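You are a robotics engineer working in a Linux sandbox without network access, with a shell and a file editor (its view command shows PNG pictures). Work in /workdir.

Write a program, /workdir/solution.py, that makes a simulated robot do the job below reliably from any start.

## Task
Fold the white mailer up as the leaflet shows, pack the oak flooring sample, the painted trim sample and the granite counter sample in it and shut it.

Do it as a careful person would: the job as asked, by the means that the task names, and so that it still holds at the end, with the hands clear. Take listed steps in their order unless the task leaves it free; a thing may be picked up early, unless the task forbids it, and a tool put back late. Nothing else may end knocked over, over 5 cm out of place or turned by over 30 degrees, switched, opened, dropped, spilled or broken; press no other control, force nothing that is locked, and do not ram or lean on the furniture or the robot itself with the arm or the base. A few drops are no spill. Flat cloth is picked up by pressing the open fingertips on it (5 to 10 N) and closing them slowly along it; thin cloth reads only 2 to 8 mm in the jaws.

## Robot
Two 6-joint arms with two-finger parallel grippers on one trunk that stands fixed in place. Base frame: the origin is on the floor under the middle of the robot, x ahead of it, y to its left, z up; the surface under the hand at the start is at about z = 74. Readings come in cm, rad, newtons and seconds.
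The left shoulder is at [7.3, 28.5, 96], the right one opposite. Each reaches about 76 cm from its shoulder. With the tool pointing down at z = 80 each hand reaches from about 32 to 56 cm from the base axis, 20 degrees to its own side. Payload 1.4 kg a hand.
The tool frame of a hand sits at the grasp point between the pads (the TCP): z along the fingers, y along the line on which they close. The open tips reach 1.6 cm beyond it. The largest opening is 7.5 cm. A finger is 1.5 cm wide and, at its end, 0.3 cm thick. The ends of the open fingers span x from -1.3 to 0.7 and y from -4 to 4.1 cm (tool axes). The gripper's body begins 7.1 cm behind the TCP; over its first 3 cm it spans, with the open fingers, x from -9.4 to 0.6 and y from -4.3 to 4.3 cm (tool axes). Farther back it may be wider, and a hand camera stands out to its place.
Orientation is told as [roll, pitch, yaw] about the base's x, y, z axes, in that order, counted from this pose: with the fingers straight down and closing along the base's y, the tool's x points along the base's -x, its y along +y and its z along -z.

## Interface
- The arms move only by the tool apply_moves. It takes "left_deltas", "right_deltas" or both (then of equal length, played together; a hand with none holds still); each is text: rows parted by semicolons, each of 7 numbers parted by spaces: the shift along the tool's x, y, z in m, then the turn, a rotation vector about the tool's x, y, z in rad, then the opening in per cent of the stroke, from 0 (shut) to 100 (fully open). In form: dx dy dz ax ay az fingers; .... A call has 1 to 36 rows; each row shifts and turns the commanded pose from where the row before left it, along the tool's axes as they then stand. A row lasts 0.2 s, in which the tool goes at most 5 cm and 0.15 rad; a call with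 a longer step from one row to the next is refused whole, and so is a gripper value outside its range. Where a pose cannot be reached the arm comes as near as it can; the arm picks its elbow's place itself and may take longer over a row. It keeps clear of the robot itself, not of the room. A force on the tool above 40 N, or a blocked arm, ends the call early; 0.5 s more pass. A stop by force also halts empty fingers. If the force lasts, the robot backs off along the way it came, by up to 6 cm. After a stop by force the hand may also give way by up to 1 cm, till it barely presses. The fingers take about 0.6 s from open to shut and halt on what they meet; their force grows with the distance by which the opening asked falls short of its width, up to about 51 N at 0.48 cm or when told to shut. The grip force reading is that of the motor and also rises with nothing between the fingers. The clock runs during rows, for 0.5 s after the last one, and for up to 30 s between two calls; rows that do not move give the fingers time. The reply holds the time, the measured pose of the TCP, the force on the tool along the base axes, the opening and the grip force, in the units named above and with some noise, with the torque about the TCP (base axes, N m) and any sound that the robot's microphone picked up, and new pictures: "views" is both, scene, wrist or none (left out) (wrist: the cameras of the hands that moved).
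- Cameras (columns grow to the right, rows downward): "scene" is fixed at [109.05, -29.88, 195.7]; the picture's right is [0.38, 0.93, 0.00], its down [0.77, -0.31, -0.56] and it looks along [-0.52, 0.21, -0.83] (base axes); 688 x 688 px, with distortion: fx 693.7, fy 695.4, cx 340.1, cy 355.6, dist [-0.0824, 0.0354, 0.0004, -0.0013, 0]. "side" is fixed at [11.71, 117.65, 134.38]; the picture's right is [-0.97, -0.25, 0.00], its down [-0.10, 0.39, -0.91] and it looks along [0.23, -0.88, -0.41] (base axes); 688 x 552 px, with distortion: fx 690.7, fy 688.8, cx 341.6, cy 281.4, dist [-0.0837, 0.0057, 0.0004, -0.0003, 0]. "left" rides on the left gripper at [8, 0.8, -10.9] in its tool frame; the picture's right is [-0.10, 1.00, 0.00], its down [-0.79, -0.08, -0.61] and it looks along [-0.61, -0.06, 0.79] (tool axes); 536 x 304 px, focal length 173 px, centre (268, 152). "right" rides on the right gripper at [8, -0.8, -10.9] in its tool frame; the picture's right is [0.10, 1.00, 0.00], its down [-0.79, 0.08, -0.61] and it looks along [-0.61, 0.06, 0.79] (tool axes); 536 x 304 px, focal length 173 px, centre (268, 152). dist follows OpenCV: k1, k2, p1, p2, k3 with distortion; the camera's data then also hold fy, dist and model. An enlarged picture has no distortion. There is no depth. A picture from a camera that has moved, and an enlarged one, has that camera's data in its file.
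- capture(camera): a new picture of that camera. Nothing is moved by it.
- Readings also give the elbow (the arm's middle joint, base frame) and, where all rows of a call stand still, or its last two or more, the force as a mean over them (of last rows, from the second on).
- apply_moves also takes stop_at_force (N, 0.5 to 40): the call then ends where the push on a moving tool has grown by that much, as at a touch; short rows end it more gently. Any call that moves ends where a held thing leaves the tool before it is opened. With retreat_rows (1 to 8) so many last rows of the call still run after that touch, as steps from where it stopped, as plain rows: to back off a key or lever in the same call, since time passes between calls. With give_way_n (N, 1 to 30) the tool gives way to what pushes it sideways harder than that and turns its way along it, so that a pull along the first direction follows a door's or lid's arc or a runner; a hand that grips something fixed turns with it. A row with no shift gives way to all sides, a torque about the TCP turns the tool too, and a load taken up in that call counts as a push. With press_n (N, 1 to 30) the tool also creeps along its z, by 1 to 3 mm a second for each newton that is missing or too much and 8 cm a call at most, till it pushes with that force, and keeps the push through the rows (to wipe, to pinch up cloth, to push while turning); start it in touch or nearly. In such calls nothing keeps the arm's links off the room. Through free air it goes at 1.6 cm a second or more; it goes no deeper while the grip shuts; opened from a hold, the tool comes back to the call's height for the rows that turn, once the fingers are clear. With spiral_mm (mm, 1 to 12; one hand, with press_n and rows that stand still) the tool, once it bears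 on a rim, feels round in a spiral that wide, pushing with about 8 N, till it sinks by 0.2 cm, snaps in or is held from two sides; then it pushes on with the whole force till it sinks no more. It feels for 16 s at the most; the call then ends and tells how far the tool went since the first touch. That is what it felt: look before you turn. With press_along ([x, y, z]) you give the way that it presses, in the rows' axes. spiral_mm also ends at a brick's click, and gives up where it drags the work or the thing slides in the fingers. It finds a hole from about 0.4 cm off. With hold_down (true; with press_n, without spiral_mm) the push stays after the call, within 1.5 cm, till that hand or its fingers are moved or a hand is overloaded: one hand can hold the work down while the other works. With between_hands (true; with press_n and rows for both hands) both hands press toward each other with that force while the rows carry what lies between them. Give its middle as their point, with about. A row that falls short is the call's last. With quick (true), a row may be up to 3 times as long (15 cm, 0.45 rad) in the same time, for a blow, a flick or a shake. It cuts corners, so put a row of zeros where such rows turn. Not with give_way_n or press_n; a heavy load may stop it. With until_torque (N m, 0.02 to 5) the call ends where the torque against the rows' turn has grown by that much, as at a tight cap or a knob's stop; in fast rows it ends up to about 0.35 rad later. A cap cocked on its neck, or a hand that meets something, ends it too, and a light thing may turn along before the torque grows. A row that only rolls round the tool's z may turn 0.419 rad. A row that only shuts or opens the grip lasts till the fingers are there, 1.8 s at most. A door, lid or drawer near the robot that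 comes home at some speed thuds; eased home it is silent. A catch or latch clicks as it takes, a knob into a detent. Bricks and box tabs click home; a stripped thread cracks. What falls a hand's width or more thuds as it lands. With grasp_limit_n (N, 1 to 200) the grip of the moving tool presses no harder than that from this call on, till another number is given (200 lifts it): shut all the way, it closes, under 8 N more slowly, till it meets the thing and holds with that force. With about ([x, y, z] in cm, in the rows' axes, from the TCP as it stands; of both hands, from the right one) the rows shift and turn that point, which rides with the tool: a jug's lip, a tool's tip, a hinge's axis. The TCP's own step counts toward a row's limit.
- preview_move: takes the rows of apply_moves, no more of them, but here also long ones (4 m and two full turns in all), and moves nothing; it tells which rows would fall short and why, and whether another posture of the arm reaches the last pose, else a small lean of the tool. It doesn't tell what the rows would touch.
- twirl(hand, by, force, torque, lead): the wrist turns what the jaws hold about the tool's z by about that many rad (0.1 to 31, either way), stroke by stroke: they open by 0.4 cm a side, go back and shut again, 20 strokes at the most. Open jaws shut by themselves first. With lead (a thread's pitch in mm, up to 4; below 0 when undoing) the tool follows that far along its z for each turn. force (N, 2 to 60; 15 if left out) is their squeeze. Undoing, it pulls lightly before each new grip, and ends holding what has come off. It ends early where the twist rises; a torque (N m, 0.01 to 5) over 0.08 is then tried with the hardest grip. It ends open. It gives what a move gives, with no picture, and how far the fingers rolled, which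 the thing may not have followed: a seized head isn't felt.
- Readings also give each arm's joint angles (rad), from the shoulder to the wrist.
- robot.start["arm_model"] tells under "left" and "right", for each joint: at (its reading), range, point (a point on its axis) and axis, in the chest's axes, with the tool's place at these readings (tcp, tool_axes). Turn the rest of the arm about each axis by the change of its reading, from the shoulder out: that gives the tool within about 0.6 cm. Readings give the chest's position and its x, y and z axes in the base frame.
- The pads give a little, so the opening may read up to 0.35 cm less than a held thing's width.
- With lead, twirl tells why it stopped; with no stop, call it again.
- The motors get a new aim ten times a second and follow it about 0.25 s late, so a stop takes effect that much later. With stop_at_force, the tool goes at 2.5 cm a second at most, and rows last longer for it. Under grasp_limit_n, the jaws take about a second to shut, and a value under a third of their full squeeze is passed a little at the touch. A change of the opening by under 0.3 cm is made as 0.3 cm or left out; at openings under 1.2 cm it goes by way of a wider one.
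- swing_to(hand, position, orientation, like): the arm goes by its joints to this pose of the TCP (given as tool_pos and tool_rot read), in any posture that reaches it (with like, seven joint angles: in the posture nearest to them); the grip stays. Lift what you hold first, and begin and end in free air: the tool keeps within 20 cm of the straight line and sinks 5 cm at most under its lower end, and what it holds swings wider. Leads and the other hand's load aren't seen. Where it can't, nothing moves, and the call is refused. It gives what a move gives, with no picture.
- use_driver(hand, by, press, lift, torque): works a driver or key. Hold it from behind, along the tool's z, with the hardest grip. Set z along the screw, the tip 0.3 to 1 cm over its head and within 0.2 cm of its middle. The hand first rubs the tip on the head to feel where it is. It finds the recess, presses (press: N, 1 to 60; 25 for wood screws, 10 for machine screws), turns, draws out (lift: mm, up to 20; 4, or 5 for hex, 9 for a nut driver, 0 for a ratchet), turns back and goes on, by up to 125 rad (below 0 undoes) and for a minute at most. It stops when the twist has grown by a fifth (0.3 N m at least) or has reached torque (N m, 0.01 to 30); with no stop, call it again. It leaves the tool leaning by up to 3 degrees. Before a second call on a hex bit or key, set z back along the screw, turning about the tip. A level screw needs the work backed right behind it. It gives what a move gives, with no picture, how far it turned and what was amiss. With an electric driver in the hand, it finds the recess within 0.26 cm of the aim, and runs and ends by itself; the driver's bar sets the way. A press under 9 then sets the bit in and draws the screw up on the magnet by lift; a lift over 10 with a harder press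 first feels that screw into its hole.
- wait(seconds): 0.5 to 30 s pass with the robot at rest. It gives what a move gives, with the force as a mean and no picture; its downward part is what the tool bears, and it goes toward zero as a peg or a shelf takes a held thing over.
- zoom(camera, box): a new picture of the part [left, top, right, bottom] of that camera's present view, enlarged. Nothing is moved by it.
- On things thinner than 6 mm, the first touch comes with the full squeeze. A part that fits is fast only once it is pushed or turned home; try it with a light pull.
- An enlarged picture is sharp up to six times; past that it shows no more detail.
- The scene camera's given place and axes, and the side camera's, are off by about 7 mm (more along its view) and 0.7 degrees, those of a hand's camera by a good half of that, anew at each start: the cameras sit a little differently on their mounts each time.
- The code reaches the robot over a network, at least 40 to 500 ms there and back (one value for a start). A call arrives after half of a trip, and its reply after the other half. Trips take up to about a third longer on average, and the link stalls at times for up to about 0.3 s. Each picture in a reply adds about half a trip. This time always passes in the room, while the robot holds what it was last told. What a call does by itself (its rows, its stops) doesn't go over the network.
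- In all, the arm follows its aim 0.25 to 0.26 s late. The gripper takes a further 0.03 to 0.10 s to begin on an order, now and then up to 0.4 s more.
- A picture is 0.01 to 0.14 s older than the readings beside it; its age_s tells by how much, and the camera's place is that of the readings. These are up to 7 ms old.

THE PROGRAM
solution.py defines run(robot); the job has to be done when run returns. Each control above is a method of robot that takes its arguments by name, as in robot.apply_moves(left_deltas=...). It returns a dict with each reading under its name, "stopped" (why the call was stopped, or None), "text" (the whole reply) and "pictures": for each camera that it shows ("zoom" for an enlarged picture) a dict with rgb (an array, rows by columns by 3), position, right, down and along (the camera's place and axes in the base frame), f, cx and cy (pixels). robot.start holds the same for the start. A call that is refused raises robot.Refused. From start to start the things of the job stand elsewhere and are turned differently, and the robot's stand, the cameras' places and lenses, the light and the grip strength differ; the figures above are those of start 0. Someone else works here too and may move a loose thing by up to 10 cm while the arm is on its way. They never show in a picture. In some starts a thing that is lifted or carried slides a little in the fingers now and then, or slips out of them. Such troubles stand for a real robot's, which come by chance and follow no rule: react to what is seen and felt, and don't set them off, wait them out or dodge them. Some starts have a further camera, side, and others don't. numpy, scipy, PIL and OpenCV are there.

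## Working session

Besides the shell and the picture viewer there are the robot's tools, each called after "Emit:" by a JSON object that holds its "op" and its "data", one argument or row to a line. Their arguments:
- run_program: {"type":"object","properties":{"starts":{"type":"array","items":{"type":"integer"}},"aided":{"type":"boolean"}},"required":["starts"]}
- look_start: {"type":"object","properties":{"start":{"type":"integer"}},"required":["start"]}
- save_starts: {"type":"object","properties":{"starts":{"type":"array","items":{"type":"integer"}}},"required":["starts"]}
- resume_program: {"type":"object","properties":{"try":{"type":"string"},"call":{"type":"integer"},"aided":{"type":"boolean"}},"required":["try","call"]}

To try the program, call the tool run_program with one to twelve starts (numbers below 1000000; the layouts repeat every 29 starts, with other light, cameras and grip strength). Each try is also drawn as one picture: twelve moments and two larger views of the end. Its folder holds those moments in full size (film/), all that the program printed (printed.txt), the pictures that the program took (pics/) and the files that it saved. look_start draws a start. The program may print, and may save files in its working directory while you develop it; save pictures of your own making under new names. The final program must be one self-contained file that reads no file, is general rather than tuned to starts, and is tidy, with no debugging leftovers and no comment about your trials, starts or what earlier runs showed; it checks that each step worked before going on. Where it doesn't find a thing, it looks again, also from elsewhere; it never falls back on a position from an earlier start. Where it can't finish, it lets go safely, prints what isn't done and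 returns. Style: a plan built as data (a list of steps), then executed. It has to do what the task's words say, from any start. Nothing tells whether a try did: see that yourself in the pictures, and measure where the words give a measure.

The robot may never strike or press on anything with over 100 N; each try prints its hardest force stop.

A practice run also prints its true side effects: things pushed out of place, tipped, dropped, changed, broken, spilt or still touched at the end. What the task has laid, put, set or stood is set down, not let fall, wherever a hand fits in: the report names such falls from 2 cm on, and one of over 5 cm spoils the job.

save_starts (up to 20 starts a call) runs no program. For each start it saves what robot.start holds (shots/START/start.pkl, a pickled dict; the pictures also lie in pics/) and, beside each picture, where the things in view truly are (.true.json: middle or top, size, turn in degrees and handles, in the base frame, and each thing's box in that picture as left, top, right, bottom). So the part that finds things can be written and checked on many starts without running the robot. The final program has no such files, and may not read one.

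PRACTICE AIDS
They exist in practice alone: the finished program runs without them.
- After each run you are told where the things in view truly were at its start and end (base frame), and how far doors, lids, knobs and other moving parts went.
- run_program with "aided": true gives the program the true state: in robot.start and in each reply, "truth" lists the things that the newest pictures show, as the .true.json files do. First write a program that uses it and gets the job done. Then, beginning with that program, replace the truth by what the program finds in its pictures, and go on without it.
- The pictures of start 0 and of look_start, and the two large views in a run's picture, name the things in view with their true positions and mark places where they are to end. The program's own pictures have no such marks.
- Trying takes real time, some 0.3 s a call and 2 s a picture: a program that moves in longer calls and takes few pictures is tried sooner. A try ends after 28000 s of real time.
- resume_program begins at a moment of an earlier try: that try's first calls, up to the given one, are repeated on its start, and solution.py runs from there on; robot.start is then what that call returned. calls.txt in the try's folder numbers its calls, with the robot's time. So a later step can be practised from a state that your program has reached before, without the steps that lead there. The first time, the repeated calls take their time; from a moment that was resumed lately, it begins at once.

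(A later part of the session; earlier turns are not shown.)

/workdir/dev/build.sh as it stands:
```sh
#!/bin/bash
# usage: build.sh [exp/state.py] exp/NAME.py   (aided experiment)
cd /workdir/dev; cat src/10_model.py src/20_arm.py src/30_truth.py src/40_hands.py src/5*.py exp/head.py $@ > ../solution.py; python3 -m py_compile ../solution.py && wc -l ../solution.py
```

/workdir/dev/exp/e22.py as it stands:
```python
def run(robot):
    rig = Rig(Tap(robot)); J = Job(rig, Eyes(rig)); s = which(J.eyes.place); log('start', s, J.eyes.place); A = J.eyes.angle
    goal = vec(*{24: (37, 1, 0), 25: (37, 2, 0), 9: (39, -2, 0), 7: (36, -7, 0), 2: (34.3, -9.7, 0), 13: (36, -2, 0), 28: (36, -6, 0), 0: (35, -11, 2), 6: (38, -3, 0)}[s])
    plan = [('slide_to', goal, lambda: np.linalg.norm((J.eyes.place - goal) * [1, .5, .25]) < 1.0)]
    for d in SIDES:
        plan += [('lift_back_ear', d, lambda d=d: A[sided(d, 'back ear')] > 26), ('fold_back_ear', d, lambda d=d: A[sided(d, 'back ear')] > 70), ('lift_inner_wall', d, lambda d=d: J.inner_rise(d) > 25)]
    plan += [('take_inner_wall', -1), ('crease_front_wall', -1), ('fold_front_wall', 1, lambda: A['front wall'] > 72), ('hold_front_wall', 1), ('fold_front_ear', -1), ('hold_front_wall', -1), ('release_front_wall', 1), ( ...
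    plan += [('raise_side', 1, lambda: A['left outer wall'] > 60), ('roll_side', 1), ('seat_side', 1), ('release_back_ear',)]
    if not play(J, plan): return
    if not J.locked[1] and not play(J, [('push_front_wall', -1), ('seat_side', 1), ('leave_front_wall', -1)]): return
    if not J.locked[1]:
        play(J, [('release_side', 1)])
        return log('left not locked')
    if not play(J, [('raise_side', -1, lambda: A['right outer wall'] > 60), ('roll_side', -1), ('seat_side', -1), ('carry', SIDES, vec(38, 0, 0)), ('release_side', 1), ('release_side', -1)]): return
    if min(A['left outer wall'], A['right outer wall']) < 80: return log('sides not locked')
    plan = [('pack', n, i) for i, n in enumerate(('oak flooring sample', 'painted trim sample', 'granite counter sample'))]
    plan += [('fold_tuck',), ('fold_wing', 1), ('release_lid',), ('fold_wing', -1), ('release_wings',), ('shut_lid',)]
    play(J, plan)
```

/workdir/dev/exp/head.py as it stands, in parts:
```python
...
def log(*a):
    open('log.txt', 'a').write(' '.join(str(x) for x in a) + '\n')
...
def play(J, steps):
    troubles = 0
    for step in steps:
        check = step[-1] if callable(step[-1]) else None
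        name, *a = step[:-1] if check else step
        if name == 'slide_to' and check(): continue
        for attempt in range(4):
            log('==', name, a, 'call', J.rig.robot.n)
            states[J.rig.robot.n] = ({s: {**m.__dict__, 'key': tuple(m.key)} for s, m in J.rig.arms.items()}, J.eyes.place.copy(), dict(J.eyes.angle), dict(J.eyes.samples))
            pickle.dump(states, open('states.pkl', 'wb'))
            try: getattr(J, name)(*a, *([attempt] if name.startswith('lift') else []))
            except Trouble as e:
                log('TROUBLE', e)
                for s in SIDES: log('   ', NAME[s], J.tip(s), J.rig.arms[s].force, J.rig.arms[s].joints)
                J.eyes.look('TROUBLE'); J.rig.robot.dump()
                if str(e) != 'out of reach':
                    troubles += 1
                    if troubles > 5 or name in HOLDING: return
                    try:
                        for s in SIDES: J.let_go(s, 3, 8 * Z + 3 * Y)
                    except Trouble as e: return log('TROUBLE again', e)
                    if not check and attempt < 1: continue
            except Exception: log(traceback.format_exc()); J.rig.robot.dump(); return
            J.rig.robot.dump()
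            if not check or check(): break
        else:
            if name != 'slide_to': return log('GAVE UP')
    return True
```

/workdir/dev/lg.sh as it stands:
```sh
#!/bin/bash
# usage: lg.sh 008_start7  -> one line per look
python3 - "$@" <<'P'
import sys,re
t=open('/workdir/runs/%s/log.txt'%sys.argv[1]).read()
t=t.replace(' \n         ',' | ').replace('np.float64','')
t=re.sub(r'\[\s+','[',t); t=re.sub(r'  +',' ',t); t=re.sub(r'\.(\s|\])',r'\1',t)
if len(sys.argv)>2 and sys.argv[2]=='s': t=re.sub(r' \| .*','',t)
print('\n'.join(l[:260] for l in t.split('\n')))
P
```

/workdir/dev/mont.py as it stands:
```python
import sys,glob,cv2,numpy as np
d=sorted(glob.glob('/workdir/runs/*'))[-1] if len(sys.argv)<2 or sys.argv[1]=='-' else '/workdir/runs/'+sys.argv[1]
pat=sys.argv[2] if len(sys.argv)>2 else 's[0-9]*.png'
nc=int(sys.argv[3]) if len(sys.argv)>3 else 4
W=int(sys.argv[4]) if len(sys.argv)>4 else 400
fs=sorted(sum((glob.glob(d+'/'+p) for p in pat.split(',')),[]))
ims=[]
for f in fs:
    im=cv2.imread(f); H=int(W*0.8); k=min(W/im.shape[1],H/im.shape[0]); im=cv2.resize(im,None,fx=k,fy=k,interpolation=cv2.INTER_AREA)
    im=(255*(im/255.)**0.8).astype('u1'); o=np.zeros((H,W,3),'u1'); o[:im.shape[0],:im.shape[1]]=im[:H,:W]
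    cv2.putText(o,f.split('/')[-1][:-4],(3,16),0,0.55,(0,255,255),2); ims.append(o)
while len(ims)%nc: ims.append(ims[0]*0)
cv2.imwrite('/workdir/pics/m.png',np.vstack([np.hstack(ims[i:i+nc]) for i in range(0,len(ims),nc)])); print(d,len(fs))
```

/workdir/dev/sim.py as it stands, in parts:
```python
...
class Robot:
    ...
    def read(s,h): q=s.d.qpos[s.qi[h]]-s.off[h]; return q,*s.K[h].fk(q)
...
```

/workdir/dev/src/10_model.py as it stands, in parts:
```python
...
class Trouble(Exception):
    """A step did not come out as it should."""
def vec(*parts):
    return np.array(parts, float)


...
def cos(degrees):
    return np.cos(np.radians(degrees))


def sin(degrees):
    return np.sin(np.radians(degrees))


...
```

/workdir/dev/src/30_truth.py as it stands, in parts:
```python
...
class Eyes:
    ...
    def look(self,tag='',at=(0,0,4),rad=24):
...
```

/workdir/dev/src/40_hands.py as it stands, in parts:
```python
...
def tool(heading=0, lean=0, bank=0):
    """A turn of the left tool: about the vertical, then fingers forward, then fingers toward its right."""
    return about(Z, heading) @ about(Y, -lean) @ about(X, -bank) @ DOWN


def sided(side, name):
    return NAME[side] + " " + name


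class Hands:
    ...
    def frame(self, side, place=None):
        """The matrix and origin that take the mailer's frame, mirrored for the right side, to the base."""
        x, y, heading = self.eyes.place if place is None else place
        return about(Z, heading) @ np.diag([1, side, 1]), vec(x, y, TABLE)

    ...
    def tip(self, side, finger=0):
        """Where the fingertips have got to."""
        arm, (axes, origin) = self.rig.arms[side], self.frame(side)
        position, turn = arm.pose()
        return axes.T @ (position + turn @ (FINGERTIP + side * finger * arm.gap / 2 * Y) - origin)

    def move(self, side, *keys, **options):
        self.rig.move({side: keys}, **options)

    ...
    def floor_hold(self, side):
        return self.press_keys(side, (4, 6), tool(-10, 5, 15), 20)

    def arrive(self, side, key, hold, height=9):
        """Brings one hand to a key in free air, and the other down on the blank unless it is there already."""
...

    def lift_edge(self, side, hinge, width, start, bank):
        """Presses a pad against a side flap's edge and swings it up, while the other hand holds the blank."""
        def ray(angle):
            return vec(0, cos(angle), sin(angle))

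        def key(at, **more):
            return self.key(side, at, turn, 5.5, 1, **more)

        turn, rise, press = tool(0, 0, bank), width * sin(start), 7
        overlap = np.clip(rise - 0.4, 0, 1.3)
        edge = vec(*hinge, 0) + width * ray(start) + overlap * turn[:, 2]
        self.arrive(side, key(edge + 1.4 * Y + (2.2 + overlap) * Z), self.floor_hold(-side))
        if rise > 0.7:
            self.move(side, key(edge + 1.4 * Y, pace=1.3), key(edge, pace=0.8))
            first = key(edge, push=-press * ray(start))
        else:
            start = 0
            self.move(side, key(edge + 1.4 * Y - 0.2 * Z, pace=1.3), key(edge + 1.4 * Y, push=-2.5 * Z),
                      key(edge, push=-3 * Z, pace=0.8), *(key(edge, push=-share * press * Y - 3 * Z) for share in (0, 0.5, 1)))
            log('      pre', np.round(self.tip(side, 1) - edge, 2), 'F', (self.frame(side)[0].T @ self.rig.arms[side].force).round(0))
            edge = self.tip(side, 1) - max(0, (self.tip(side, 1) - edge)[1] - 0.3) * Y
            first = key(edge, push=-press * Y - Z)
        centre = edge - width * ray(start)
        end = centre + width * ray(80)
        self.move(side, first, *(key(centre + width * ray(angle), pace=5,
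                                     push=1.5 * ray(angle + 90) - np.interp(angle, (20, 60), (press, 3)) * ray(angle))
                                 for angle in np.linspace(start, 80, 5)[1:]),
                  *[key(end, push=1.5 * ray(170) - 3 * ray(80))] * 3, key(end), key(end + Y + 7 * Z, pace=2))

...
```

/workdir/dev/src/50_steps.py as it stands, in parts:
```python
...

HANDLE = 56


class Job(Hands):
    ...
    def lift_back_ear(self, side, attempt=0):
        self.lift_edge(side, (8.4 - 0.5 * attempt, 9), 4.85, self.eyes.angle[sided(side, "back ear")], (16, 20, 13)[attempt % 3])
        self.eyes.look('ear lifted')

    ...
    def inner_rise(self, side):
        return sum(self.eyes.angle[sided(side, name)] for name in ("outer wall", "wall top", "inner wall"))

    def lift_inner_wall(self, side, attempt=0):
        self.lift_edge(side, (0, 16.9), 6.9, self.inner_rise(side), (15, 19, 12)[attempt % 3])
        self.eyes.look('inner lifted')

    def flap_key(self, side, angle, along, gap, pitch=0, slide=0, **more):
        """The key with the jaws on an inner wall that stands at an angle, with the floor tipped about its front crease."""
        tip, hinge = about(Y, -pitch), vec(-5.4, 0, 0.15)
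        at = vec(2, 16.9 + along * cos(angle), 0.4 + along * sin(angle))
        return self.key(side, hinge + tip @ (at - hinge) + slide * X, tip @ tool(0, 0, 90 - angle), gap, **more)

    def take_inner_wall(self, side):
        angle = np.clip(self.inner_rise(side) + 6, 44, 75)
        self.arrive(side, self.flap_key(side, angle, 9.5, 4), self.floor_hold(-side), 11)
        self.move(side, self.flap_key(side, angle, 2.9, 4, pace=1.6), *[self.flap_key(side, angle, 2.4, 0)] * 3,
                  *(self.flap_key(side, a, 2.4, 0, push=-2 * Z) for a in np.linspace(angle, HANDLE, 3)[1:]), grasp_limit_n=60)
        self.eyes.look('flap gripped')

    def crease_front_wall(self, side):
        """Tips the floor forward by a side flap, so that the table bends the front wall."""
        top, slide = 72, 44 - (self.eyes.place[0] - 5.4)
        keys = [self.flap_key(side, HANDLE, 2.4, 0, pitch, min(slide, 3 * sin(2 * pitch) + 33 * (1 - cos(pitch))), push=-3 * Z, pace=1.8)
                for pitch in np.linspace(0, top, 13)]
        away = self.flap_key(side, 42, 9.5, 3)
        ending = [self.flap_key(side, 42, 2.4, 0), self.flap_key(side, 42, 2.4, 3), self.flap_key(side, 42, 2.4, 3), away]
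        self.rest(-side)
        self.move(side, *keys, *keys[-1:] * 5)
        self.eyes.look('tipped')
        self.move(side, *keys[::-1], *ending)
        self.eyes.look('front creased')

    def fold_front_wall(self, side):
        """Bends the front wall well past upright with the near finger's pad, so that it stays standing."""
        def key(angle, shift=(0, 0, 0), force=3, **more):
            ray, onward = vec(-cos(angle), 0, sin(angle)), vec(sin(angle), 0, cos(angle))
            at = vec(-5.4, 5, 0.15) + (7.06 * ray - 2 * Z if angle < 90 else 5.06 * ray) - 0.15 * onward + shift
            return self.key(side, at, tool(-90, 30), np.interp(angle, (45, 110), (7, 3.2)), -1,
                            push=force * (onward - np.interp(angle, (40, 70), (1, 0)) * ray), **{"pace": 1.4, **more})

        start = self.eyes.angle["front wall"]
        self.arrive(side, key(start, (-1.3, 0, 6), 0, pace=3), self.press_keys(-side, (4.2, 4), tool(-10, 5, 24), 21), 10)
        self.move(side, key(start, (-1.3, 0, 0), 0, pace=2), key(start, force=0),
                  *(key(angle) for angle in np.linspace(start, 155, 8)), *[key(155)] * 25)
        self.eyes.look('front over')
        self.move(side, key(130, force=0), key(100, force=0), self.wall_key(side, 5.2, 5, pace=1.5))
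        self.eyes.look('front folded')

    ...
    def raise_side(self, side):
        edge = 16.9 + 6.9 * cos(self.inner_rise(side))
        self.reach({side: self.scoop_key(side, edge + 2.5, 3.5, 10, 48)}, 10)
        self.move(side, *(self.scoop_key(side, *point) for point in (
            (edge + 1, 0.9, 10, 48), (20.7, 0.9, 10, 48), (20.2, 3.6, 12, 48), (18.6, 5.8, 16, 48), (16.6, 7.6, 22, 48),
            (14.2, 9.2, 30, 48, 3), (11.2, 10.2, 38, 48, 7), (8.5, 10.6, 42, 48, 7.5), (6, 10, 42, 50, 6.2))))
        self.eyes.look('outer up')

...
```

```bash
cd /workdir/dev; python3 - <<'E'
p='src/40_hands.py'; t=open(p).read()
a=t.index("    def lift_edge"); b=t.index("    def crease")
t=t[:a]+'''    def lift_edge(self, side, hinge, width, bank, top):
        """Presses a pad against a side flap's edge and swings it up, while the other hand holds the blank.

        A short first stroke leaves the edge a little off the table, where the pad gets a sure purchase on it.
        """
        def key(at, **more):
            return self.key(side, at, tool(0, 0, bank), 5.5, 1, **more)

        def preload():
            return [key(edge, push=-share * press * Y - 3.5 * Z, pace=0.8) for share in (0, 0.5, 1)]

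        def swung(angle, load=1):
            ray, onward = vec(0, cos(angle), sin(angle)), vec(0, -sin(angle), cos(angle))
            push = np.interp(angle, (0, 10), (-1, 1.5)) * onward - np.interp(angle, (20, 60), (press, 3)) * ray
            return key(edge - width * Y + np.interp(angle, (70, 105), (width, width - 1)) * ray, push=load * push, pace=5)

        edge, press = vec(*hinge, 0) + width * Y, 7.5
        self.arrive(side, key(edge + 1.4 * Y + 2.6 * Z), self.floor_hold(-side))
        self.move(side, key(edge + 1.4 * Y - 0.2 * Z, pace=1.4), key(edge + 1.4 * Y, push=-3 * Z), *preload())
        log('      pre', np.round(self.tip(side, 1) - edge, 2), 'F', (self.frame(side)[0].T @ self.rig.arms[side].force).round(0))
        edge = self.tip(side, 1) - max(0, (self.tip(side, 1) - edge)[1] - 0.3) * Y
        self.move(side, *map(swung, (0, 5, 10, 16, 22)), swung(22, 0), key(edge + Y + Z), key(edge + Y), key(edge + Y, push=-3 * Z),
                  *preload(), *map(swung, (0, 7, 16, *np.linspace(32, top, 5), top, top, top)), swung(top, 0),
                  key(edge - width * Y + vec(0, 1.5, 14), pace=2))

'''+t[b:]
open(p,'w').write(t)
p='src/50_steps.py'; t=open(p).read()
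t=t.replace('''self.lift_edge(side, (8.4 - 0.5 * attempt, 9), 4.85, self.eyes.angle[sided(side, "back ear")], (16, 20, 13)[attempt % 3])''','''self.lift_edge(side, (8.4 - 0.5 * (attempt % 3), 9), 4.85, BANKS[attempt], 90)''')
t=t.replace('''self.lift_edge(side, (0, 16.9), 6.9, self.inner_rise(side), (15, 19, 12)[attempt % 3])''','''self.lift_edge(side, (0, 16.9), 6.9, BANKS[attempt], 102)''')
t=t.replace("HANDLE = 56\n","HANDLE = 56\nBANKS = (11, 8, 14, 11, 6, 17)\n")
a=t.index("    def take_inner_wall"); b=t.index("    def crease_front_wall")
t=t[:a]+'''    def take_inner_wall(self, side):
        def by_edge(beyond, **more):
            return self.key(side, edge - beyond * turn[:, 2], turn, 4.5, **more)

        rise, turn = max(self.inner_rise(side), 33), tool(0, 0, 90 - HANDLE)
        edge = vec(2, 16.9 + 6.9 * cos(rise), 0.3 + 6.9 * sin(rise))
        self.arrive(side, by_edge(3), self.floor_hold(-side), 11)
        self.move(side, by_edge(-1.6, pace=1.6), self.flap_key(side, HANDLE, 3.2, 4.5, pace=1),
                  *[self.flap_key(side, HANDLE, 2.4, 0)] * 3, self.flap_key(side, HANDLE, 2.4, 0, push=-2 * Z), grasp_limit_n=60)
        self.eyes.look('flap gripped')
        if self.rig.arms[side].gap < 0.12:
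            raise Trouble("the flap is not in the jaws")

'''+t[b:]
t=t.replace('''        away = self.flap_key(side, 42, 9.5, 3)
        ending = [self.flap_key(side, 42, 2.4, 0), self.flap_key(side, 42, 2.4, 3), self.flap_key(side, 42, 2.4, 3), away]
''','''        ending = [self.flap_key(side, 42, along, gap, 0, 0.7) for along, gap in ((2.4, 0), (2.4, 3), (2.4, 3), (9.5, 3))]
''')
t=t.replace('''        start = self.eyes.angle["front wall"]
        self.arrive(side, key(start,''','''        start = max(self.eyes.angle["front wall"], 27)
        self.arrive(side, key(start,''')
t=t.replace("edge = 16.9 + 6.9 * cos(self.inner_rise(side))","edge = 16.9 + 6.9 * cos(max(25, self.inner_rise(side)))")
open(p,'w').write(t)
p='exp/e22.py'; t=open(p).read()
t=t.replace("J.inner_rise(d) > 25","J.inner_rise(d) > 25 or A[sided(d, 'inner wall')] > 12")
open(p,'w').write(t)
p='exp/head.py'; t=open(p).read()
t=t.replace("for attempt in range(4):","for attempt in range(6 if name.startswith('lift') else 3):")
open(p,'w').write(t)
E
./build.sh exp/e22.py; QUIET=pushed N=150 python3 pre.py 28.7 -6.6 10 16 | grep -v '^==' | sed -n '1,36p;$p'
```

```text
831 ../solution.py
start 2 [28.7 -6.6 10. ]
0 slid         t9 [34.2 -9.6  2.7] tilt 0  
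1 ear lifted   t24 [34.2 -9.7  2.5] tilt 0 lbe=43 
2 ear folded   t32 [34.2 -9.7  2.6] tilt 0 lbe=86 
3 inner lifted t44 [34.2 -9.7  2.6] tilt 0 low=7 lwt=18 liw=32 
4 ear lifted   t60 [34.2 -9.6  2.7] tilt 0 rbe=45 
5 ear folded   t68 [34.2 -9.6  2.7] tilt 0 rbe=89 
6 inner lifted t80 [34.1 -9.6  2.2] tilt 0 row=7 rwt=18 riw=33 
7 flap gripped t85 [34.1 -9.6  2.2] tilt 0 row=-0 riw=39 
8 tipped       t94 [44.2 -9.  -3.6] tilt 71 fw=61 rfe=5 row=-8 rwt=23 riw=51 
9 front creased t99 [34.3 -9.5  2.5] tilt 0 fw=32 rfe=2 row=-1 rwt=18 riw=33 
10 front over   t114 [34.3 -9.4  2.3] tilt 0 fw=142 lfe=-4 low=5 
11 front folded t117 [34.3 -9.4  2.3] tilt 0 fw=83 lfe=1 
12 wall held    t119 [34.3 -9.4  2.3] tilt 0 fw=90 
13 front ear    t131 [34.3 -9.3  2.2] tilt 0 rfe=89 
14 wall held    t136 [34.3 -9.3  2.2] tilt 0  
15 released     t139 [34.3 -9.3  2.1] tilt 0  
16 front ear    t147 [34.4 -9.3  1.7] tilt 0 lfe=88 low=7 
17 over ear     t152 [34.4 -9.3  1.7] tilt 0  
18 back half    t157 [34.4 -9.3  1.8] tilt 0 bw=48 lbe=90 
19 released     t160 [34.3 -9.3  1.8] tilt 0 fw=83 
20 over ear     t164 [34.3 -9.3  1.7] tilt 0  
21 both         t167 [34.3 -9.3  1.7] tilt 0  
22 carried      t169 [37.5 -7.1  0.4] tilt 0 rbe=91 
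23 left off     t174 [37.5 -7.1  0.5] tilt 0 lbe=86 
24 back held    t177 [37.4 -7.1 -0.1] tilt 0 bw=90 rbe=89 
25 outer up     t185 [37.4 -7.1 -0.2] tilt 0 lbe=89 low=86 lwt=24 liw=42 
26 inner down   t188 [37.4 -7.1 -0.2] tilt 0 lfe=90 low=90 lwt=60 liw=66 
27 clamped      t190 [37.5 -7.1 -0.3] tilt 0 lwt=81 liw=92 
   call 128 a click
30 ear let go   t197 [37.4 -7.2 -0.7] tilt 0 fw=84 bw=84 lwt=90 liw=90 
31 outer up     t208 [37.3 -7.2 -1.3] tilt 0 row=85 rwt=24 riw=43 
32 inner down   t211 [37.3 -7.2 -1.3] tilt 0 rfe=91 row=90 rwt=59 riw=69 
33 clamped      t213 [37.3 -7.2 -1.5] tilt 0 rwt=91 riw=83 
   call 146 a click
36 carried      t220 [38.1 -0.3  0.1] tilt 1 riw=90 
{'beam': (5.4, 'lw2', 'beam', 105.4), 'hh': (3.7, 'lpbase', 'rrail', 108.2)}
```

Emit:
{"op": "run_program", "data": {
  "starts": [25,9,2,24],
  "aided": true
}}

```text
start 25: the program ran to its end; ended at 204 s after 129 calls; force stops 0; side effects: sample box right back ear is still touched; picture: runs/023_start25/film.png
truly, at the start (base frame, cm): white mailer middle [39.4, 3.9, 74.1], turned -99.0 degrees; oak flooring sample middle [41.2, 39.4, 74.8], turned 143.0 degrees; white mailer inside top [39.8, 3.9, 74.3], turned -99.0 degrees; painted trim sample middle [52.7, -32.2, 74.8], turned 8.0 degrees; granite counter sample middle [55.7, -18.2, 74.8], turned 105.0 degrees; white mailer left front ear middle [32.4, 16.5, 74.1], turned to -0.0 degrees (shut 90.0, open 0.0); white mailer front wall middle [30.6, 5.2, 74.1], turned to 0.0 degrees (shut 90.0, open 0.0); white mailer left outer wall middle [41.3, 16.7, 74.1], turned to -0.0 degrees (shut 90.0, open 0.0); white mailer left wall top middle [41.9, 20.5, 74.1], turned to 0.0 degrees (shut 90.0, open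 0.0); white mailer left inner wall middle [42.5, 24.3, 74.1], turned to 0.0 degrees (shut 90.0, open 0.0); white mailer right front ear middle [29.0, -6.0, 74.1], turned to -0.0 degrees (shut 90.0, open 0.0); white mailer left back ear middle [49.8, 13.9, 74.1], turned to 0.0 degrees (shut 90.0, open 0.0); white mailer back wall middle [48.3, 2.6, 74.1], turned to -0.0 degrees (shut 90.0, open 0.0); white mailer right outer wall middle [37.5, -8.8, 74.1], turned to -0.0 degrees (shut 90.0, open 0.0); white mailer right wall top middle [36.9, -12.7, 74.1], turned to 0.0 degrees (shut 90.0, open 0.0); white mailer right back ear middle [46.4, -8.7, 74.1], turned to 0.0 degrees (shut 90.0, open 0.0)
truly, at the end (base frame, cm): white mailer middle [37.7, 1.5, 74.3], turned -92.0 degrees; oak flooring sample middle [41.2, 39.4, 74.8], turned 143.0 degrees; white mailer inside top [38.1, 1.5, 74.4], turned -92.0 degrees; painted trim sample middle [52.7, -32.2, 74.8], turned 8.0 degrees; granite counter sample middle [55.7, -18.2, 74.8], turned 105.0 degrees; white mailer right back ear middle [40.4, -7.7, 77.6], turned to 88.9 degrees (shut 90.0, open 0.0); white mailer left front ear middle [34.5, 10.5, 78.1], turned to 91.3 degrees (shut 90.0, open 0.0); white mailer left back ear middle [41.1, 10.4, 77.8], turned to 88.4 degrees (shut 90.0, open 0.0); white mailer right front ear middle [33.6, -8.2, 77.9], turned to 70.1 degrees (shut 90.0, open 0.0); white mailer right outer wall middle [37.2, -11.4, 74.1], turned to 0.8 degrees (shut 90.0, open 0.0); white mailer left lid wing middle [43.5, 12.0, 86.7], turned to 0.8 degrees (shut 90.0, open 0.0); white mailer right lid wing middle [42.7, -9.7, 86.4], turned to 0.0 degrees (shut 90.0, open 0.0); white mailer right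 wall top middle [37.1, -15.2, 74.2], turned to 9.2 degrees (shut 90.0, open 0.0); white mailer left outer wall middle [38.2, 14.4, 74.3], turned to -2.2 degrees (shut 90.0, open 0.0); white mailer back wall middle [43.1, 1.3, 77.8], turned to 90.1 degrees (shut 90.0, open 0.0); white mailer right inner wall middle [37.0, -18.0, 76.8], turned to 37.4 degrees (shut 90.0, open 0.0)
truly, parts that move: white mailer left front ear turns from 90 (shut) to 0 (open) degrees: -0 at the start, -8.1 to 91.4 on the way, 91.3 at the end; white mailer front wall turns from 90 (shut) to 0 (open) degrees: 0 at the start, 0 to 139 on the way, 80.7 at the end; white mailer left outer wall turns from 90 (shut) to 0 (open) degrees: -0 at the start, -3 to 0.8 on the way, -2.2 at the end; white mailer left wall top turns from 90 (shut) to 0 (open) degrees: 0 at the start, 0 to 10.8 on the way, 7.4 at the end; white mailer left inner wall turns from 90 (shut) to 0 (open) degrees: 0 at the start, 0 to 104.6 on the way, 40.9 at the end; white mailer right front ear turns from 90 (shut) to 0 (open) degrees: -0 at the start, -8.1 to 88.5 on the way, 70.1 at the end; white mailer left back ear turns from 90 (shut) to 0 (open) degrees: 0 at the start, 0 to 90.8 on the way, 88.4 at the end; white mailer back wall turns from 90 (shut) to 0 (open) degrees: -0 at the start, -0.3 to 90.1 on the way, 90.1 at the end

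start 9: the program ran to its end; ended at 208 s after 134 calls; force stops 0; side effects: sample box right back ear is still touched; picture: runs/023_start9/film.png
truly, at the start (base frame, cm): white mailer middle [42.3, -3.1, 74.1], turned -82.0 degrees; oak flooring sample middle [51.6, 42.6, 74.8], turned 155.0 degrees; white mailer inside top [42.7, -3.1, 74.3], turned -82.0 degrees; painted trim sample middle [63.4, -22.9, 74.8], turned -78.0 degrees; granite counter sample middle [66.3, -35.2, 74.8], turned -69.0 degrees; white mailer right front ear middle [35.1, -15.6, 74.1], turned to -0.0 degrees (shut 90.0, open 0.0); white mailer right wall top middle [44.5, -19.7, 74.1], turned to 0.0 degrees (shut 90.0, open 0.0); white mailer left front ear middle [32.0, 7.0, 74.1], turned to -0.0 degrees (shut 90.0, open 0.0); white mailer right inner wall middle [45.0, -23.5, 74.1], turned to 0.0 degrees (shut 90.0, open 0.0); white mailer right outer wall middle [44.0, -15.9, 74.1], turned to -0.0 degrees (shut 90.0, open 0.0); white mailer left wall top middle [40.0, 13.5, 74.1], turned to 0.0 degrees (shut 90.0, open 0.0); white mailer left inner wall middle [39.5, 17.3, 74.1], turned to 0.0 degrees (shut 90.0, open 0.0); white mailer left outer wall middle [40.6, 9.7, 74.1], turned to -0.0 degrees (shut 90.0, open 0.0); white mailer front wall middle [33.4, -4.3, 74.1], turned to -0.0 degrees (shut 90.0, open 0.0); white mailer right back ear middle [52.5, -13.2, 74.1], turned to 0.0 degrees (shut 90.0, open 0.0); white mailer left back ear middle [49.5, 9.4, 74.1], turned to 0.0 degrees (shut 90.0, open 0.0)
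truly, at the end (base frame, cm): white mailer middle [38.2, -1.1, 74.2], turned -92.0 degrees; oak flooring sample middle [51.6, 42.6, 74.8], turned 155.0 degrees; white mailer inside top [38.6, -1.1, 74.4], turned -92.0 degrees; painted trim sample middle [63.4, -22.9, 74.8], turned -78.0 degrees; granite counter sample middle [66.3, -35.2, 74.8], turned -69.0 degrees; white mailer right back ear middle [40.8, -10.3, 77.5], turned to 87.9 degrees (shut 90.0, open 0.0); white mailer left front ear middle [35.0, 7.9, 78.1], turned to 91.8 degrees (shut 90.0, open 0.0); white mailer left back ear middle [41.5, 7.9, 77.7], turned to 86.5 degrees (shut 90.0, open 0.0); white mailer right outer wall middle [37.8, -14.0, 74.1], turned to 0.5 degrees (shut 90.0, open 0.0); white mailer left lid wing middle [43.7, 9.4, 86.6], turned to 0.7 degrees (shut 90.0, open 0.0); white mailer right front ear middle [33.4, -11.8, 77.7], turned to 39.6 degrees (shut 90.0, open 0.0); white mailer right lid wing middle [43.0, -12.2, 86.4], turned to 0.0 degrees (shut 90.0, open 0.0); white mailer right wall top middle [37.6, -17.9, 74.2], turned to 11.0 degrees (shut 90.0, open 0.0); white mailer back wall middle [43.6, -1.3, 77.8], turned to 91.3 degrees (shut 90.0, open 0.0); white mailer left outer wall middle [38.7, 11.8, 74.2], turned to -1.8 degrees (shut 90.0, open 0.0); white mailer lid middle [43.4, -1.4, 86.6], turned to -0.0 degrees (shut 90.0, open 0.0)
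truly, parts that move: white mailer right front ear turns from 90 (shut) to 0 (open) degrees: -0 at the start, -7.6 to 84.7 on the way, 39.6 at the end; white mailer right wall top turns from 90 (shut) to 0 (open) degrees: 0 at the start, 0 to 16.9 on the way, 11 at the end; white mailer left front ear turns from 90 (shut) to 0 (open) degrees: -0 at the start, -7.6 to 92 on the way, 91.8 at the end; white mailer right inner wall turns from 90 (shut) to 0 (open) degrees: 0 at the start, 0 to 61.7 on the way, 35 at the end; white mailer right outer wall turns from 90 (shut) to 0 (open) degrees: -0 at the start, -18.3 to 1.1 on the way, 0.5 at the end; white mailer left wall top turns from 90 (shut) to 0 (open) degrees: 0 at the start, 0 to 9 on the way, 5.9 at the end; white mailer left inner wall turns from 90 (shut) to 0 (open) degrees: 0 at the start, 0 to 105.7 on the way, 41.6 at the end; white mailer left outer wall turns from 90 (shut) to 0 (open) degrees: -0 at the start, -1.9 to 1.5 on the way, -1.8 at the end

start 2: the program ran to its end; ended at 303 s after 151 calls; force stops 0; side effects: sample box right back ear is still touched; picture: runs/023_start2/film.png
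truly, at the start (base frame, cm): white mailer middle [28.7, -6.6, 74.1], turned -86.0 degrees; oak flooring sample middle [36.5, 26.0, 74.8], turned -110.0 degrees; white mailer inside top [29.1, -6.6, 74.3], turned -86.0 degrees; painted trim sample middle [53.7, -32.1, 74.8], turned 125.0 degrees; granite counter sample middle [46.9, -44.0, 74.8], turned -121.0 degrees; white mailer left outer wall middle [27.8, 6.3, 74.1], turned to -0.0 degrees (shut 90.0, open 0.0); white mailer left front ear middle [19.1, 4.2, 74.1], turned to -0.0 degrees (shut 90.0, open 0.0); white mailer left wall top middle [27.5, 10.2, 74.1], turned to 0.0 degrees (shut 90.0, open 0.0); white mailer left back ear middle [36.7, 5.4, 74.1], turned to 0.0 degrees (shut 90.0, open 0.0); white mailer front wall middle [19.8, -7.2, 74.1], turned to 0.0 degrees (shut 90.0, open 0.0); white mailer left inner wall middle [27.3, 14.0, 74.1], turned to 0.0 degrees (shut 90.0, open 0.0); white mailer back wall middle [37.6, -6.0, 74.1], turned to -0.0 degrees (shut 90.0, open 0.0); white mailer left lid wing middle [45.6, 5.4, 74.1], turned to 0.0 degrees (shut 90.0, open 0.0); white mailer right inner wall middle [30.1, -27.2, 74.1], turned to 0.0 degrees (shut 90.0, open 0.0); white mailer right wall top middle [29.8, -23.3, 74.1], turned to 0.0 degrees (shut 90.0, open 0.0); white mailer lid middle [46.4, -5.4, 74.1], turned to -0.0 degrees (shut 90.0, open 0.0)
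truly, at the end (base frame, cm): white mailer middle [35.5, -7.9, 74.1], turned -90.0 degrees; oak flooring sample middle [36.5, 26.0, 74.8], turned -110.0 degrees; white mailer inside top [35.9, -7.9, 74.3], turned -90.0 degrees; painted trim sample middle [53.7, -32.1, 74.8], turned 125.0 degrees; granite counter sample middle [46.9, -44.0, 74.8], turned -121.0 degrees; white mailer right back ear middle [38.6, -17.0, 77.6], turned to 87.1 degrees (shut 90.0, open 0.0); white mailer right front ear middle [31.9, -17.0, 77.9], turned to 86.2 degrees (shut 90.0, open 0.0); white mailer right outer wall middle [35.5, -20.8, 74.1], turned to -0.0 degrees (shut 90.0, open 0.0); white mailer left front ear middle [32.0, 1.1, 77.9], turned to 90.5 degrees (shut 90.0, open 0.0); white mailer left back ear middle [38.7, 1.3, 77.6], turned to 86.5 degrees (shut 90.0, open 0.0); white mailer left lid wing middle [41.4, 3.0, 86.4], turned to 1.2 degrees (shut 90.0, open 0.0); white mailer right lid wing middle [41.4, -18.7, 86.4], turned to 0.0 degrees (shut 90.0, open 0.0); white mailer right wall top middle [35.5, -24.6, 74.2], turned to 11.1 degrees (shut 90.0, open 0.0); white mailer back wall middle [41.0, -7.9, 77.7], turned to 88.3 degrees (shut 90.0, open 0.0); white mailer left outer wall middle [35.6, 5.0, 74.1], turned to -0.0 degrees (shut 90.0, open 0.0); white mailer right inner wall middle [35.5, -27.2, 77.0], turned to 38.9 degrees (shut 90.0, open 0.0)
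truly, parts that move: white mailer left outer wall turns from 90 (shut) to 0 (open) degrees: -0 at the start, -1.1 to 1 on the way, -0 at the end; white mailer left front ear turns from 90 (shut) to 0 (open) degrees: -0 at the start, -7.4 to 90.7 on the way, 90.5 at the end; white mailer left wall top turns from 90 (shut) to 0 (open) degrees: 0 at the start, -0.2 to 16.5 on the way, 16.4 at the end; white mailer left back ear turns from 90 (shut) to 0 (open) degrees: 0 at the start, 0 to 90.3 on the way, 86.5 at the end; white mailer front wall turns from 90 (shut) to 0 (open) degrees: 0 at the start, 0 to 138.7 on the way, 80.8 at the end; white mailer left inner wall turns from 90 (shut) to 0 (open) degrees: 0 at the start, -0.1 to 46.1 on the way, 46.1 at the end; white mailer back wall turns from 90 (shut) to 0 (open) degrees: -0 at the start, -0.4 to 88.3 on the way, 88.3 at the end; white mailer left lid wing turns from 90 (shut) to 0 (open) degrees: 0 at the start, 0 to 1.3 on the way, 1.2 at the end

start 24: the program ran to its end; ended at 123 s after 58 calls; force stops 0; side effects: sample box is still touched; picture: runs/023_start24/film.png
truly, at the start (base frame, cm): white mailer middle [41.0, 3.7, 74.1], turned -91.0 degrees; oak flooring sample middle [59.3, 35.6, 74.8], turned -178.0 degrees; white mailer inside top [41.4, 3.7, 74.3], turned -91.0 degrees; painted trim sample middle [62.5, -27.6, 74.8], turned 48.0 degrees; granite counter sample middle [37.4, -31.6, 74.8], turned -91.0 degrees; white mailer right front ear middle [32.0, -7.5, 74.1], turned to -0.0 degrees (shut 90.0, open 0.0); white mailer right wall top middle [40.7, -13.0, 74.1], turned to 0.0 degrees (shut 90.0, open 0.0); white mailer right inner wall middle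 [40.7, -16.9, 74.1], turned to 0.0 degrees (shut 90.0, open 0.0); white mailer right outer wall middle [40.8, -9.2, 74.1], turned to -0.0 degrees (shut 90.0, open 0.0); white mailer front wall middle [32.0, 3.9, 74.1], turned to 0.0 degrees (shut 90.0, open 0.0); white mailer left front ear middle [32.3, 15.3, 74.1], turned to -0.0 degrees (shut 90.0, open 0.0); white mailer right back ear middle [49.6, -7.8, 74.1], turned to 0.0 degrees (shut 90.0, open 0.0); white mailer left outer wall middle [41.1, 16.6, 74.1], turned to -0.0 degrees (shut 90.0, open 0.0); white mailer left wall top middle [41.2, 20.5, 74.1], turned to 0.0 degrees (shut 90.0, open 0.0); white mailer left inner wall middle [41.2, 24.3, 74.1], turned to 0.0 degrees (shut 90.0, open 0.0); white mailer back wall middle [49.9, 3.6, 74.1], turned to -0.0 degrees (shut 90.0, open 0.0)
truly, at the end (base frame, cm): white mailer middle [36.9, 0.9, 74.1], turned -89.0 degrees; oak flooring sample middle [59.3, 35.6, 74.8], turned -178.0 degrees; white mailer inside top [37.3, 0.9, 74.3], turned -89.0 degrees; painted trim sample middle [62.5, -27.6, 74.8], turned 48.0 degrees; granite counter sample middle [37.4, -31.6, 74.8], turned -91.0 degrees; white mailer right back ear middle [45.8, -10.4, 74.2], turned to 0.0 degrees (shut 90.0, open 0.0); white mailer back wall middle [45.8, 1.0, 74.2], turned to 0.0 degrees (shut 90.0, open 0.0); white mailer right outer wall middle [37.1, -12.0, 74.2], turned to 0.0 degrees (shut 90.0, open 0.0); white mailer right wall top middle [37.1, -15.9, 74.2], turned to 0.1 degrees (shut 90.0, open 0.0); white mailer right front ear middle [28.2, -10.6, 74.2], turned to 0.0 degrees (shut 90.0, open 0.0); white mailer left inner wall middle [36.6, 19.8, 77.7], turned to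 6.6 degrees (shut 90.0, open 0.0); white mailer front wall middle [27.9, 0.8, 74.2], turned to 0.0 degrees (shut 90.0, open 0.0); white mailer right lid wing middle [54.7, -9.7, 74.2], turned to 0.0 degrees (shut 90.0, open 0.0); white mailer lid middle [54.6, 1.1, 74.2], turned to -0.0 degrees (shut 90.0, open 0.0); white mailer right inner wall middle [37.2, -19.7, 74.2], turned to 0.0 degrees (shut 90.0, open 0.0); white mailer left back ear middle [45.5, 10.0, 76.6], turned to 90.6 degrees (shut 90.0, open 0.0)
truly, parts that move: white mailer right front ear turns from 90 (shut) to 0 (open) degrees: -0 at the start, -0 to -0 on the way, 0 at the end; white mailer right wall top turns from 90 (shut) to 0 (open) degrees: 0 at the start, 0 to 0.1 on the way, 0.1 at the end; white mailer right inner wall turns from 90 (shut) to 0 (open) degrees: 0 at the start, 0 to 0 on the way, 0 at the end; white mailer right outer wall turns from 90 (shut) to 0 (open) degrees: -0 at the start, -0 to -0 on the way, 0 at the end; white mailer front wall turns from 90 (shut) to 0 (open) degrees: 0 at the start, 0 to 0 on the way, 0 at the end; white mailer left front ear turns from 90 (shut) to 0 (open) degrees: -0 at the start, -0 to -0 on the way, 0 at the end; white mailer right back ear turns from 90 (shut) to 0 (open) degrees: 0 at the start, 0 to 0 on the way, 0 at the end; white mailer left outer wall turns from 90 (shut) to 0 (open) degrees: -0 at the start, -0 to 0.6 on the way, -0 at the end
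```

```bash
cd /workdir/dev; for s in 25 9 2 24; do ./lg.sh 023_start$s s | cut -c1-130 | grep -v '^== '; done
```

```text
start 25 [39.4 3.9 -9 ]
0 slid t9 [37.8 2.2 -2 ] tilt 0
 pre [-0.13 -0.31 0.04] F [-4 8 4]
1 ear lifted t23 [37.8 2.2 -2 ] tilt 0 lbe=45
2 ear folded t32 [37.8 2.2 -2 ] tilt 0 lbe=90
 pre [-0.15 -0.1 -0.03] F [-1 7 4]
3 inner lifted t43 [37.7 2.2 -2 ] tilt 0 lwt=11 liw=40
 pre [-0.04 -0.32 0.05] F [2 5 2]
4 ear lifted t57 [37.7 2.2 -2 ] tilt 0 rbe=43
5 ear folded t66 [37.7 2.2 -2 ] tilt 0 rbe=90
 pre [-0.05 -0.16 -0.08] F [-5 8 4]
6 inner lifted t77 [37.7 2.4 -2 ] tilt 0 riw=44
7 flap gripped t82 [37.7 2.4 -2 ] tilt 0 rwt=10 riw=46
8 tipped t91 [43.5 2.7 5 ] tilt 68 rfe=5 row=-18 rwt=14 riw=68
9 front creased t96 [39.3 2.4 -4 ] tilt 1 rfe=1 row=-3 rwt=9 riw=37
10 front over t111 [39.3 2.4 -4 ] tilt 0 fw=139 lfe=-8 rfe=-8 row=-0
11 front folded t113 [39.3 2.4 -4 ] tilt 0 fw=81 lfe=-1 rfe=-1
12 wall held t116 [39.3 2.4 -3 ] tilt 0 fw=89
13 front ear t128 [39.4 2.5 -3 ] tilt 0 rfe=88
14 wall held t134 [39.3 2.5 -3 ] tilt 0 rfe=72
15 released t137 [39.3 2.5 -3 ] tilt 0
16 front ear t146 [39.5 2.3 -5 ] tilt 0 lfe=91
17 over ear t150 [39.5 2.3 -5 ] tilt 0
18 back half t156 [39.2 2.5 -3 ] tilt 0 fw=91 bw=47 lbe=89
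19 released t158 [39.2 2.5 -3 ] tilt 0 fw=81 rfe=70
20 over ear t163 [39.2 2.5 -3 ] tilt 0
21 both t166 [39 2.3 -3 ] tilt 0
22 carried t168 [37.7 1.6 0 ] tilt 0
23 left off t173 [37.7 1.6 -1 ] tilt 0
24 back held t176 [37.8 1.6 -2 ] tilt 1 bw=90
25 outer up t184 [37.8 1.6 -2 ] tilt 1 liw=105
26 outer up t194 [37.7 1.5 -2 ] tilt 1 low=-2
27 outer up t204 [37.7 1.5 -2 ] tilt 1
GAVE UP

start 9 [42.3 -3.1 8 ]
0 slid t7 [39.9 -2.3 2 ] tilt 0
1 slid t12 [38.9 -1.9 0 ] tilt 0
 pre [-0.17 -0.2 0.14] F [7 5 3]
2 ear lifted t27 [38.9 -2 0 ] tilt 0 lbe=46
3 ear folded t35 [38.9 -2 0 ] tilt 0 lbe=89
 pre [-0.01 -0.02 0 ] F [-1 8 5]
4 inner lifted t47 [38.8 -2.1 1 ] tilt 0 lwt=9 liw=42
 pre [-0.11 -0.62 -0 ] F [1 7 6]
5 ear lifted t61 [38.8 -2.1 1 ] tilt 0 rbe=43
6 ear folded t70 [38.8 -2.1 1 ] tilt 0 rbe=90
 pre [-0.12 -0.3 -0.09] F [-2 6 2]
7 inner lifted t81 [38.8 -2 0 ] tilt 0 riw=36
8 flap gripped t86 [38.7 -2 0 ] tilt 0 rwt=13 riw=44
9 tipped t95 [44.9 -0.5 4 ] tilt 67 rfe=7 row=-18 rwt=17 riw=62
10 front creased t100 [40.7 -1.3 -3 ] tilt 1 rfe=1 row=-3 rwt=11 riw=36
11 front over t115 [40.7 -1.3 -3 ] tilt 0 fw=139 lfe=-8 rfe=-8 row=-0
12 front folded t117 [40.7 -1.3 -3 ] tilt 0 fw=81 lfe=-1 rfe=-1
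13 wall held t120 [40.7 -1.3 -3 ] tilt 0 fw=89
14 front ear t132 [40.8 -1.2 -2 ] tilt 0 rfe=85
15 wall held t138 [40.8 -1.1 -2 ] tilt 0 fw=90 rfe=23
16 released t142 [40.8 -1.2 -3 ] tilt 0
17 front ear t150 [41 -1.3 -4 ] tilt 0 lfe=92
18 over ear t154 [41 -1.3 -4 ] tilt 0
19 back half t160 [40.2 -0.9 0 ] tilt 0 fw=92 bw=47 lbe=87 rfe=10
20 released t162 [40 -0.8 0 ] tilt 0 rfe=40
21 over ear t167 [40 -0.8 0 ] tilt 0
22 both t170 [39.8 -1 -1 ] tilt 0
23 carried t172 [37.9 -1 0 ] tilt 1 rbe=93
24 left off t177 [38 -1 -1] tilt 0 fw=81 rbe=91
25 back held t179 [38.2 -1 -2 ] tilt 1 bw=91 rbe=88
26 outer up t188 [38.2 -1.1 -2 ] tilt 0 lbe=85 liw=106
27 outer up t198 [38.2 -1.1 -2 ] tilt 1 lbe=86 low=-2
28 outer up t208 [38.2 -1.1 -2 ] tilt 0
GAVE UP

start 2 [28.7 -6.6 4 ]
0 slid t9 [31.8 -8.4 -1 ] tilt 0
1 slid t16 [32 -8.4 -2 ] tilt 0
2 slid t24 [34.3 -9.8 2 ] tilt 0
 pre [-0.04 0.11 0.21] F [6 3 1]
3 ear lifted t42 [34.3 -9.8 2 ] tilt 0 lbe=42
4 ear folded t53 [34.3 -9.8 2 ] tilt 0 lbe=90
 pre [-0.02 0.26 0.15] F [-3 10 3]
5 inner lifted t66 [34.2 -9.9 2 ] tilt 0
 pre [-0.18 0.31 0.09] F [-0 8 1]
6 inner lifted t80 [34.2 -9.9 3 ] tilt 0 liw=34
 pre [-0.16 -0.2 0.02] F [2 7 5]
7 ear lifted t98 [34.2 -9.9 3 ] tilt 0 lwt=15 rbe=44
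8 ear folded t108 [34.2 -9.9 3 ] tilt 0 rbe=91
 pre [0.02 -0.15 0.08] F [3 7 4]
9 inner lifted t122 [34.2 -9.9 3 ] tilt 0
 pre [-0.06 -0.18 0.03] F [2 7 4]
10 inner lifted t136 [34.2 -9.9 3 ] tilt 0 riw=40
11 flap gripped t144 [34.2 -9.9 3 ] tilt 0 rwt=12 riw=45
12 tipped t154 [41 -8.2 15 ] tilt 69 liw=32 rfe=4 row=-25 rwt=18 riw=72
13 front creased t160 [33.8 -9.8 3 ] tilt 1 rfe=1 row=-5 rwt=11 riw=40
14 front over t178 [33.8 -9.8 3 ] tilt 0 fw=139 lfe=-7 rfe=-7 row=-0
15 front folded t181 [33.8 -9.8 3 ] tilt 0 fw=81 lfe=-1 rfe=-1
16 wall held t186 [33.8 -9.8 3 ] tilt 0 fw=88
17 front ear t200 [34 -9.7 4 ] tilt 0 rfe=86
18 wall held t208 [34.1 -9.6 4 ] tilt 0
19 released t213 [34.1 -9.6 4 ] tilt 0
20 front ear t224 [34.1 -9.6 4 ] tilt 0 lfe=91
21 over ear t230 [34.1 -9.6 4 ] tilt 0
22 back half t238 [33.9 -9.5 5 ] tilt 0 bw=47
23 released t241 [33.8 -9.5 5 ] tilt 0 fw=82 lid=-2
24 over ear t247 [33.8 -9.5 5 ] tilt 0
25 both t252 [33.7 -9.5 5 ] tilt 0
26 carried t255 [36.7 -7.8 1 ] tilt 0 bw=44 lbe=87
27 left off t262 [36.7 -7.7 2 ] tilt 0
28 back held t266 [35.8 -7.7 -1 ] tilt 0 bw=88 rbe=86
29 outer up t278 [35.7 -7.8 -1 ] tilt 0
30 outer up t289 [35.6 -7.8 -1 ] tilt 0
31 outer up t301 [35.5 -7.9 0 ] tilt 0
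GAVE UP

start 24 [41 3.7 -1 ]
0 slid t8 [38.4 1.8 0 ] tilt 0
1 slid t15 [36.9 1 1 ] tilt 0
 pre [-0.23 -0.4 0.09] F [-4 10 3]
2 ear lifted t32 [36.9 1 1 ] tilt 0 lbe=47
3 ear folded t42 [36.9 1 1 ] tilt 0 lbe=91
 pre [-0.16 -0.3 0.02] F [-1 8 1]
4 inner lifted t55 [36.9 1 1 ] tilt 0
 pre [-0.05 -0.27 -0.01] F [4 6 4]
5 inner lifted t68 [36.9 1 1 ] tilt 0
 pre [-0.25 -0.3 0.12] F [-2 7 4]
6 inner lifted t81 [36.9 0.9 1 ] tilt 0
 pre [-0.17 -0.25 0.02] F [-3 7 4]
7 inner lifted t94 [36.9 0.9 1 ] tilt 0 liw=6
 pre [-0 -0.25 -0.06] F [1 7 2]
8 inner lifted t108 [36.9 0.9 1 ] tilt 0
 pre [0.03 -2.55 0.22] F [-2 1 4]
9 inner lifted t121 [36.9 0.9 1 ] tilt 0
GAVE UP
```

```bash
cd /workdir/dev
python3 mont.py 023_start9 's1[3-9].png' 4 450; grep -n "call" ../runs/023_start25/log.txt | tail -8 | cut -c1-80; grep -A1 -E "^1[456] " ../runs/023_start9/log.txt | cut -c1-150
```

```text
/workdir/runs/023_start9 7
43:== fold_front_ear [-1] call 66
46:== hold_front_wall [-1] call 71
49:== release_front_wall [1] call 76
52:== fold_front_ear [1] call 80
55:== raise_back_wall [] call 85
72:== raise_side [1] call 114
75:== raise_side [1] call 119
78:== raise_side [1] call 124
14 front ear    t132 [40.8 -1.2 -2. ] tilt 0 rfe=85 
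         l tip [-5.3  6.2  5.5] gap 0.27 F [-1.  1.  8.] r tip [ -2.7 -12.   10.5] gap 0.00 F [-1.  1. -2.]
--
15 wall held    t138 [40.8 -1.1 -2. ] tilt 0 fw=90 rfe=23 
         l tip [-5.2  6.1  5.5] gap 0.27 F [-0. -0.  7.] r tip [-5.3 -6.   5.1] gap 0.27 F [-0. -1. 11.]
--
16 released     t142 [40.8 -1.2 -3. ] tilt 0  
         l tip [-4.9  9.2 12.1] gap 2.97 F [-2. -0. -2.] r tip [-5.1 -6.   5.1] gap 0.27 F [ 1. -1. 10.]
```

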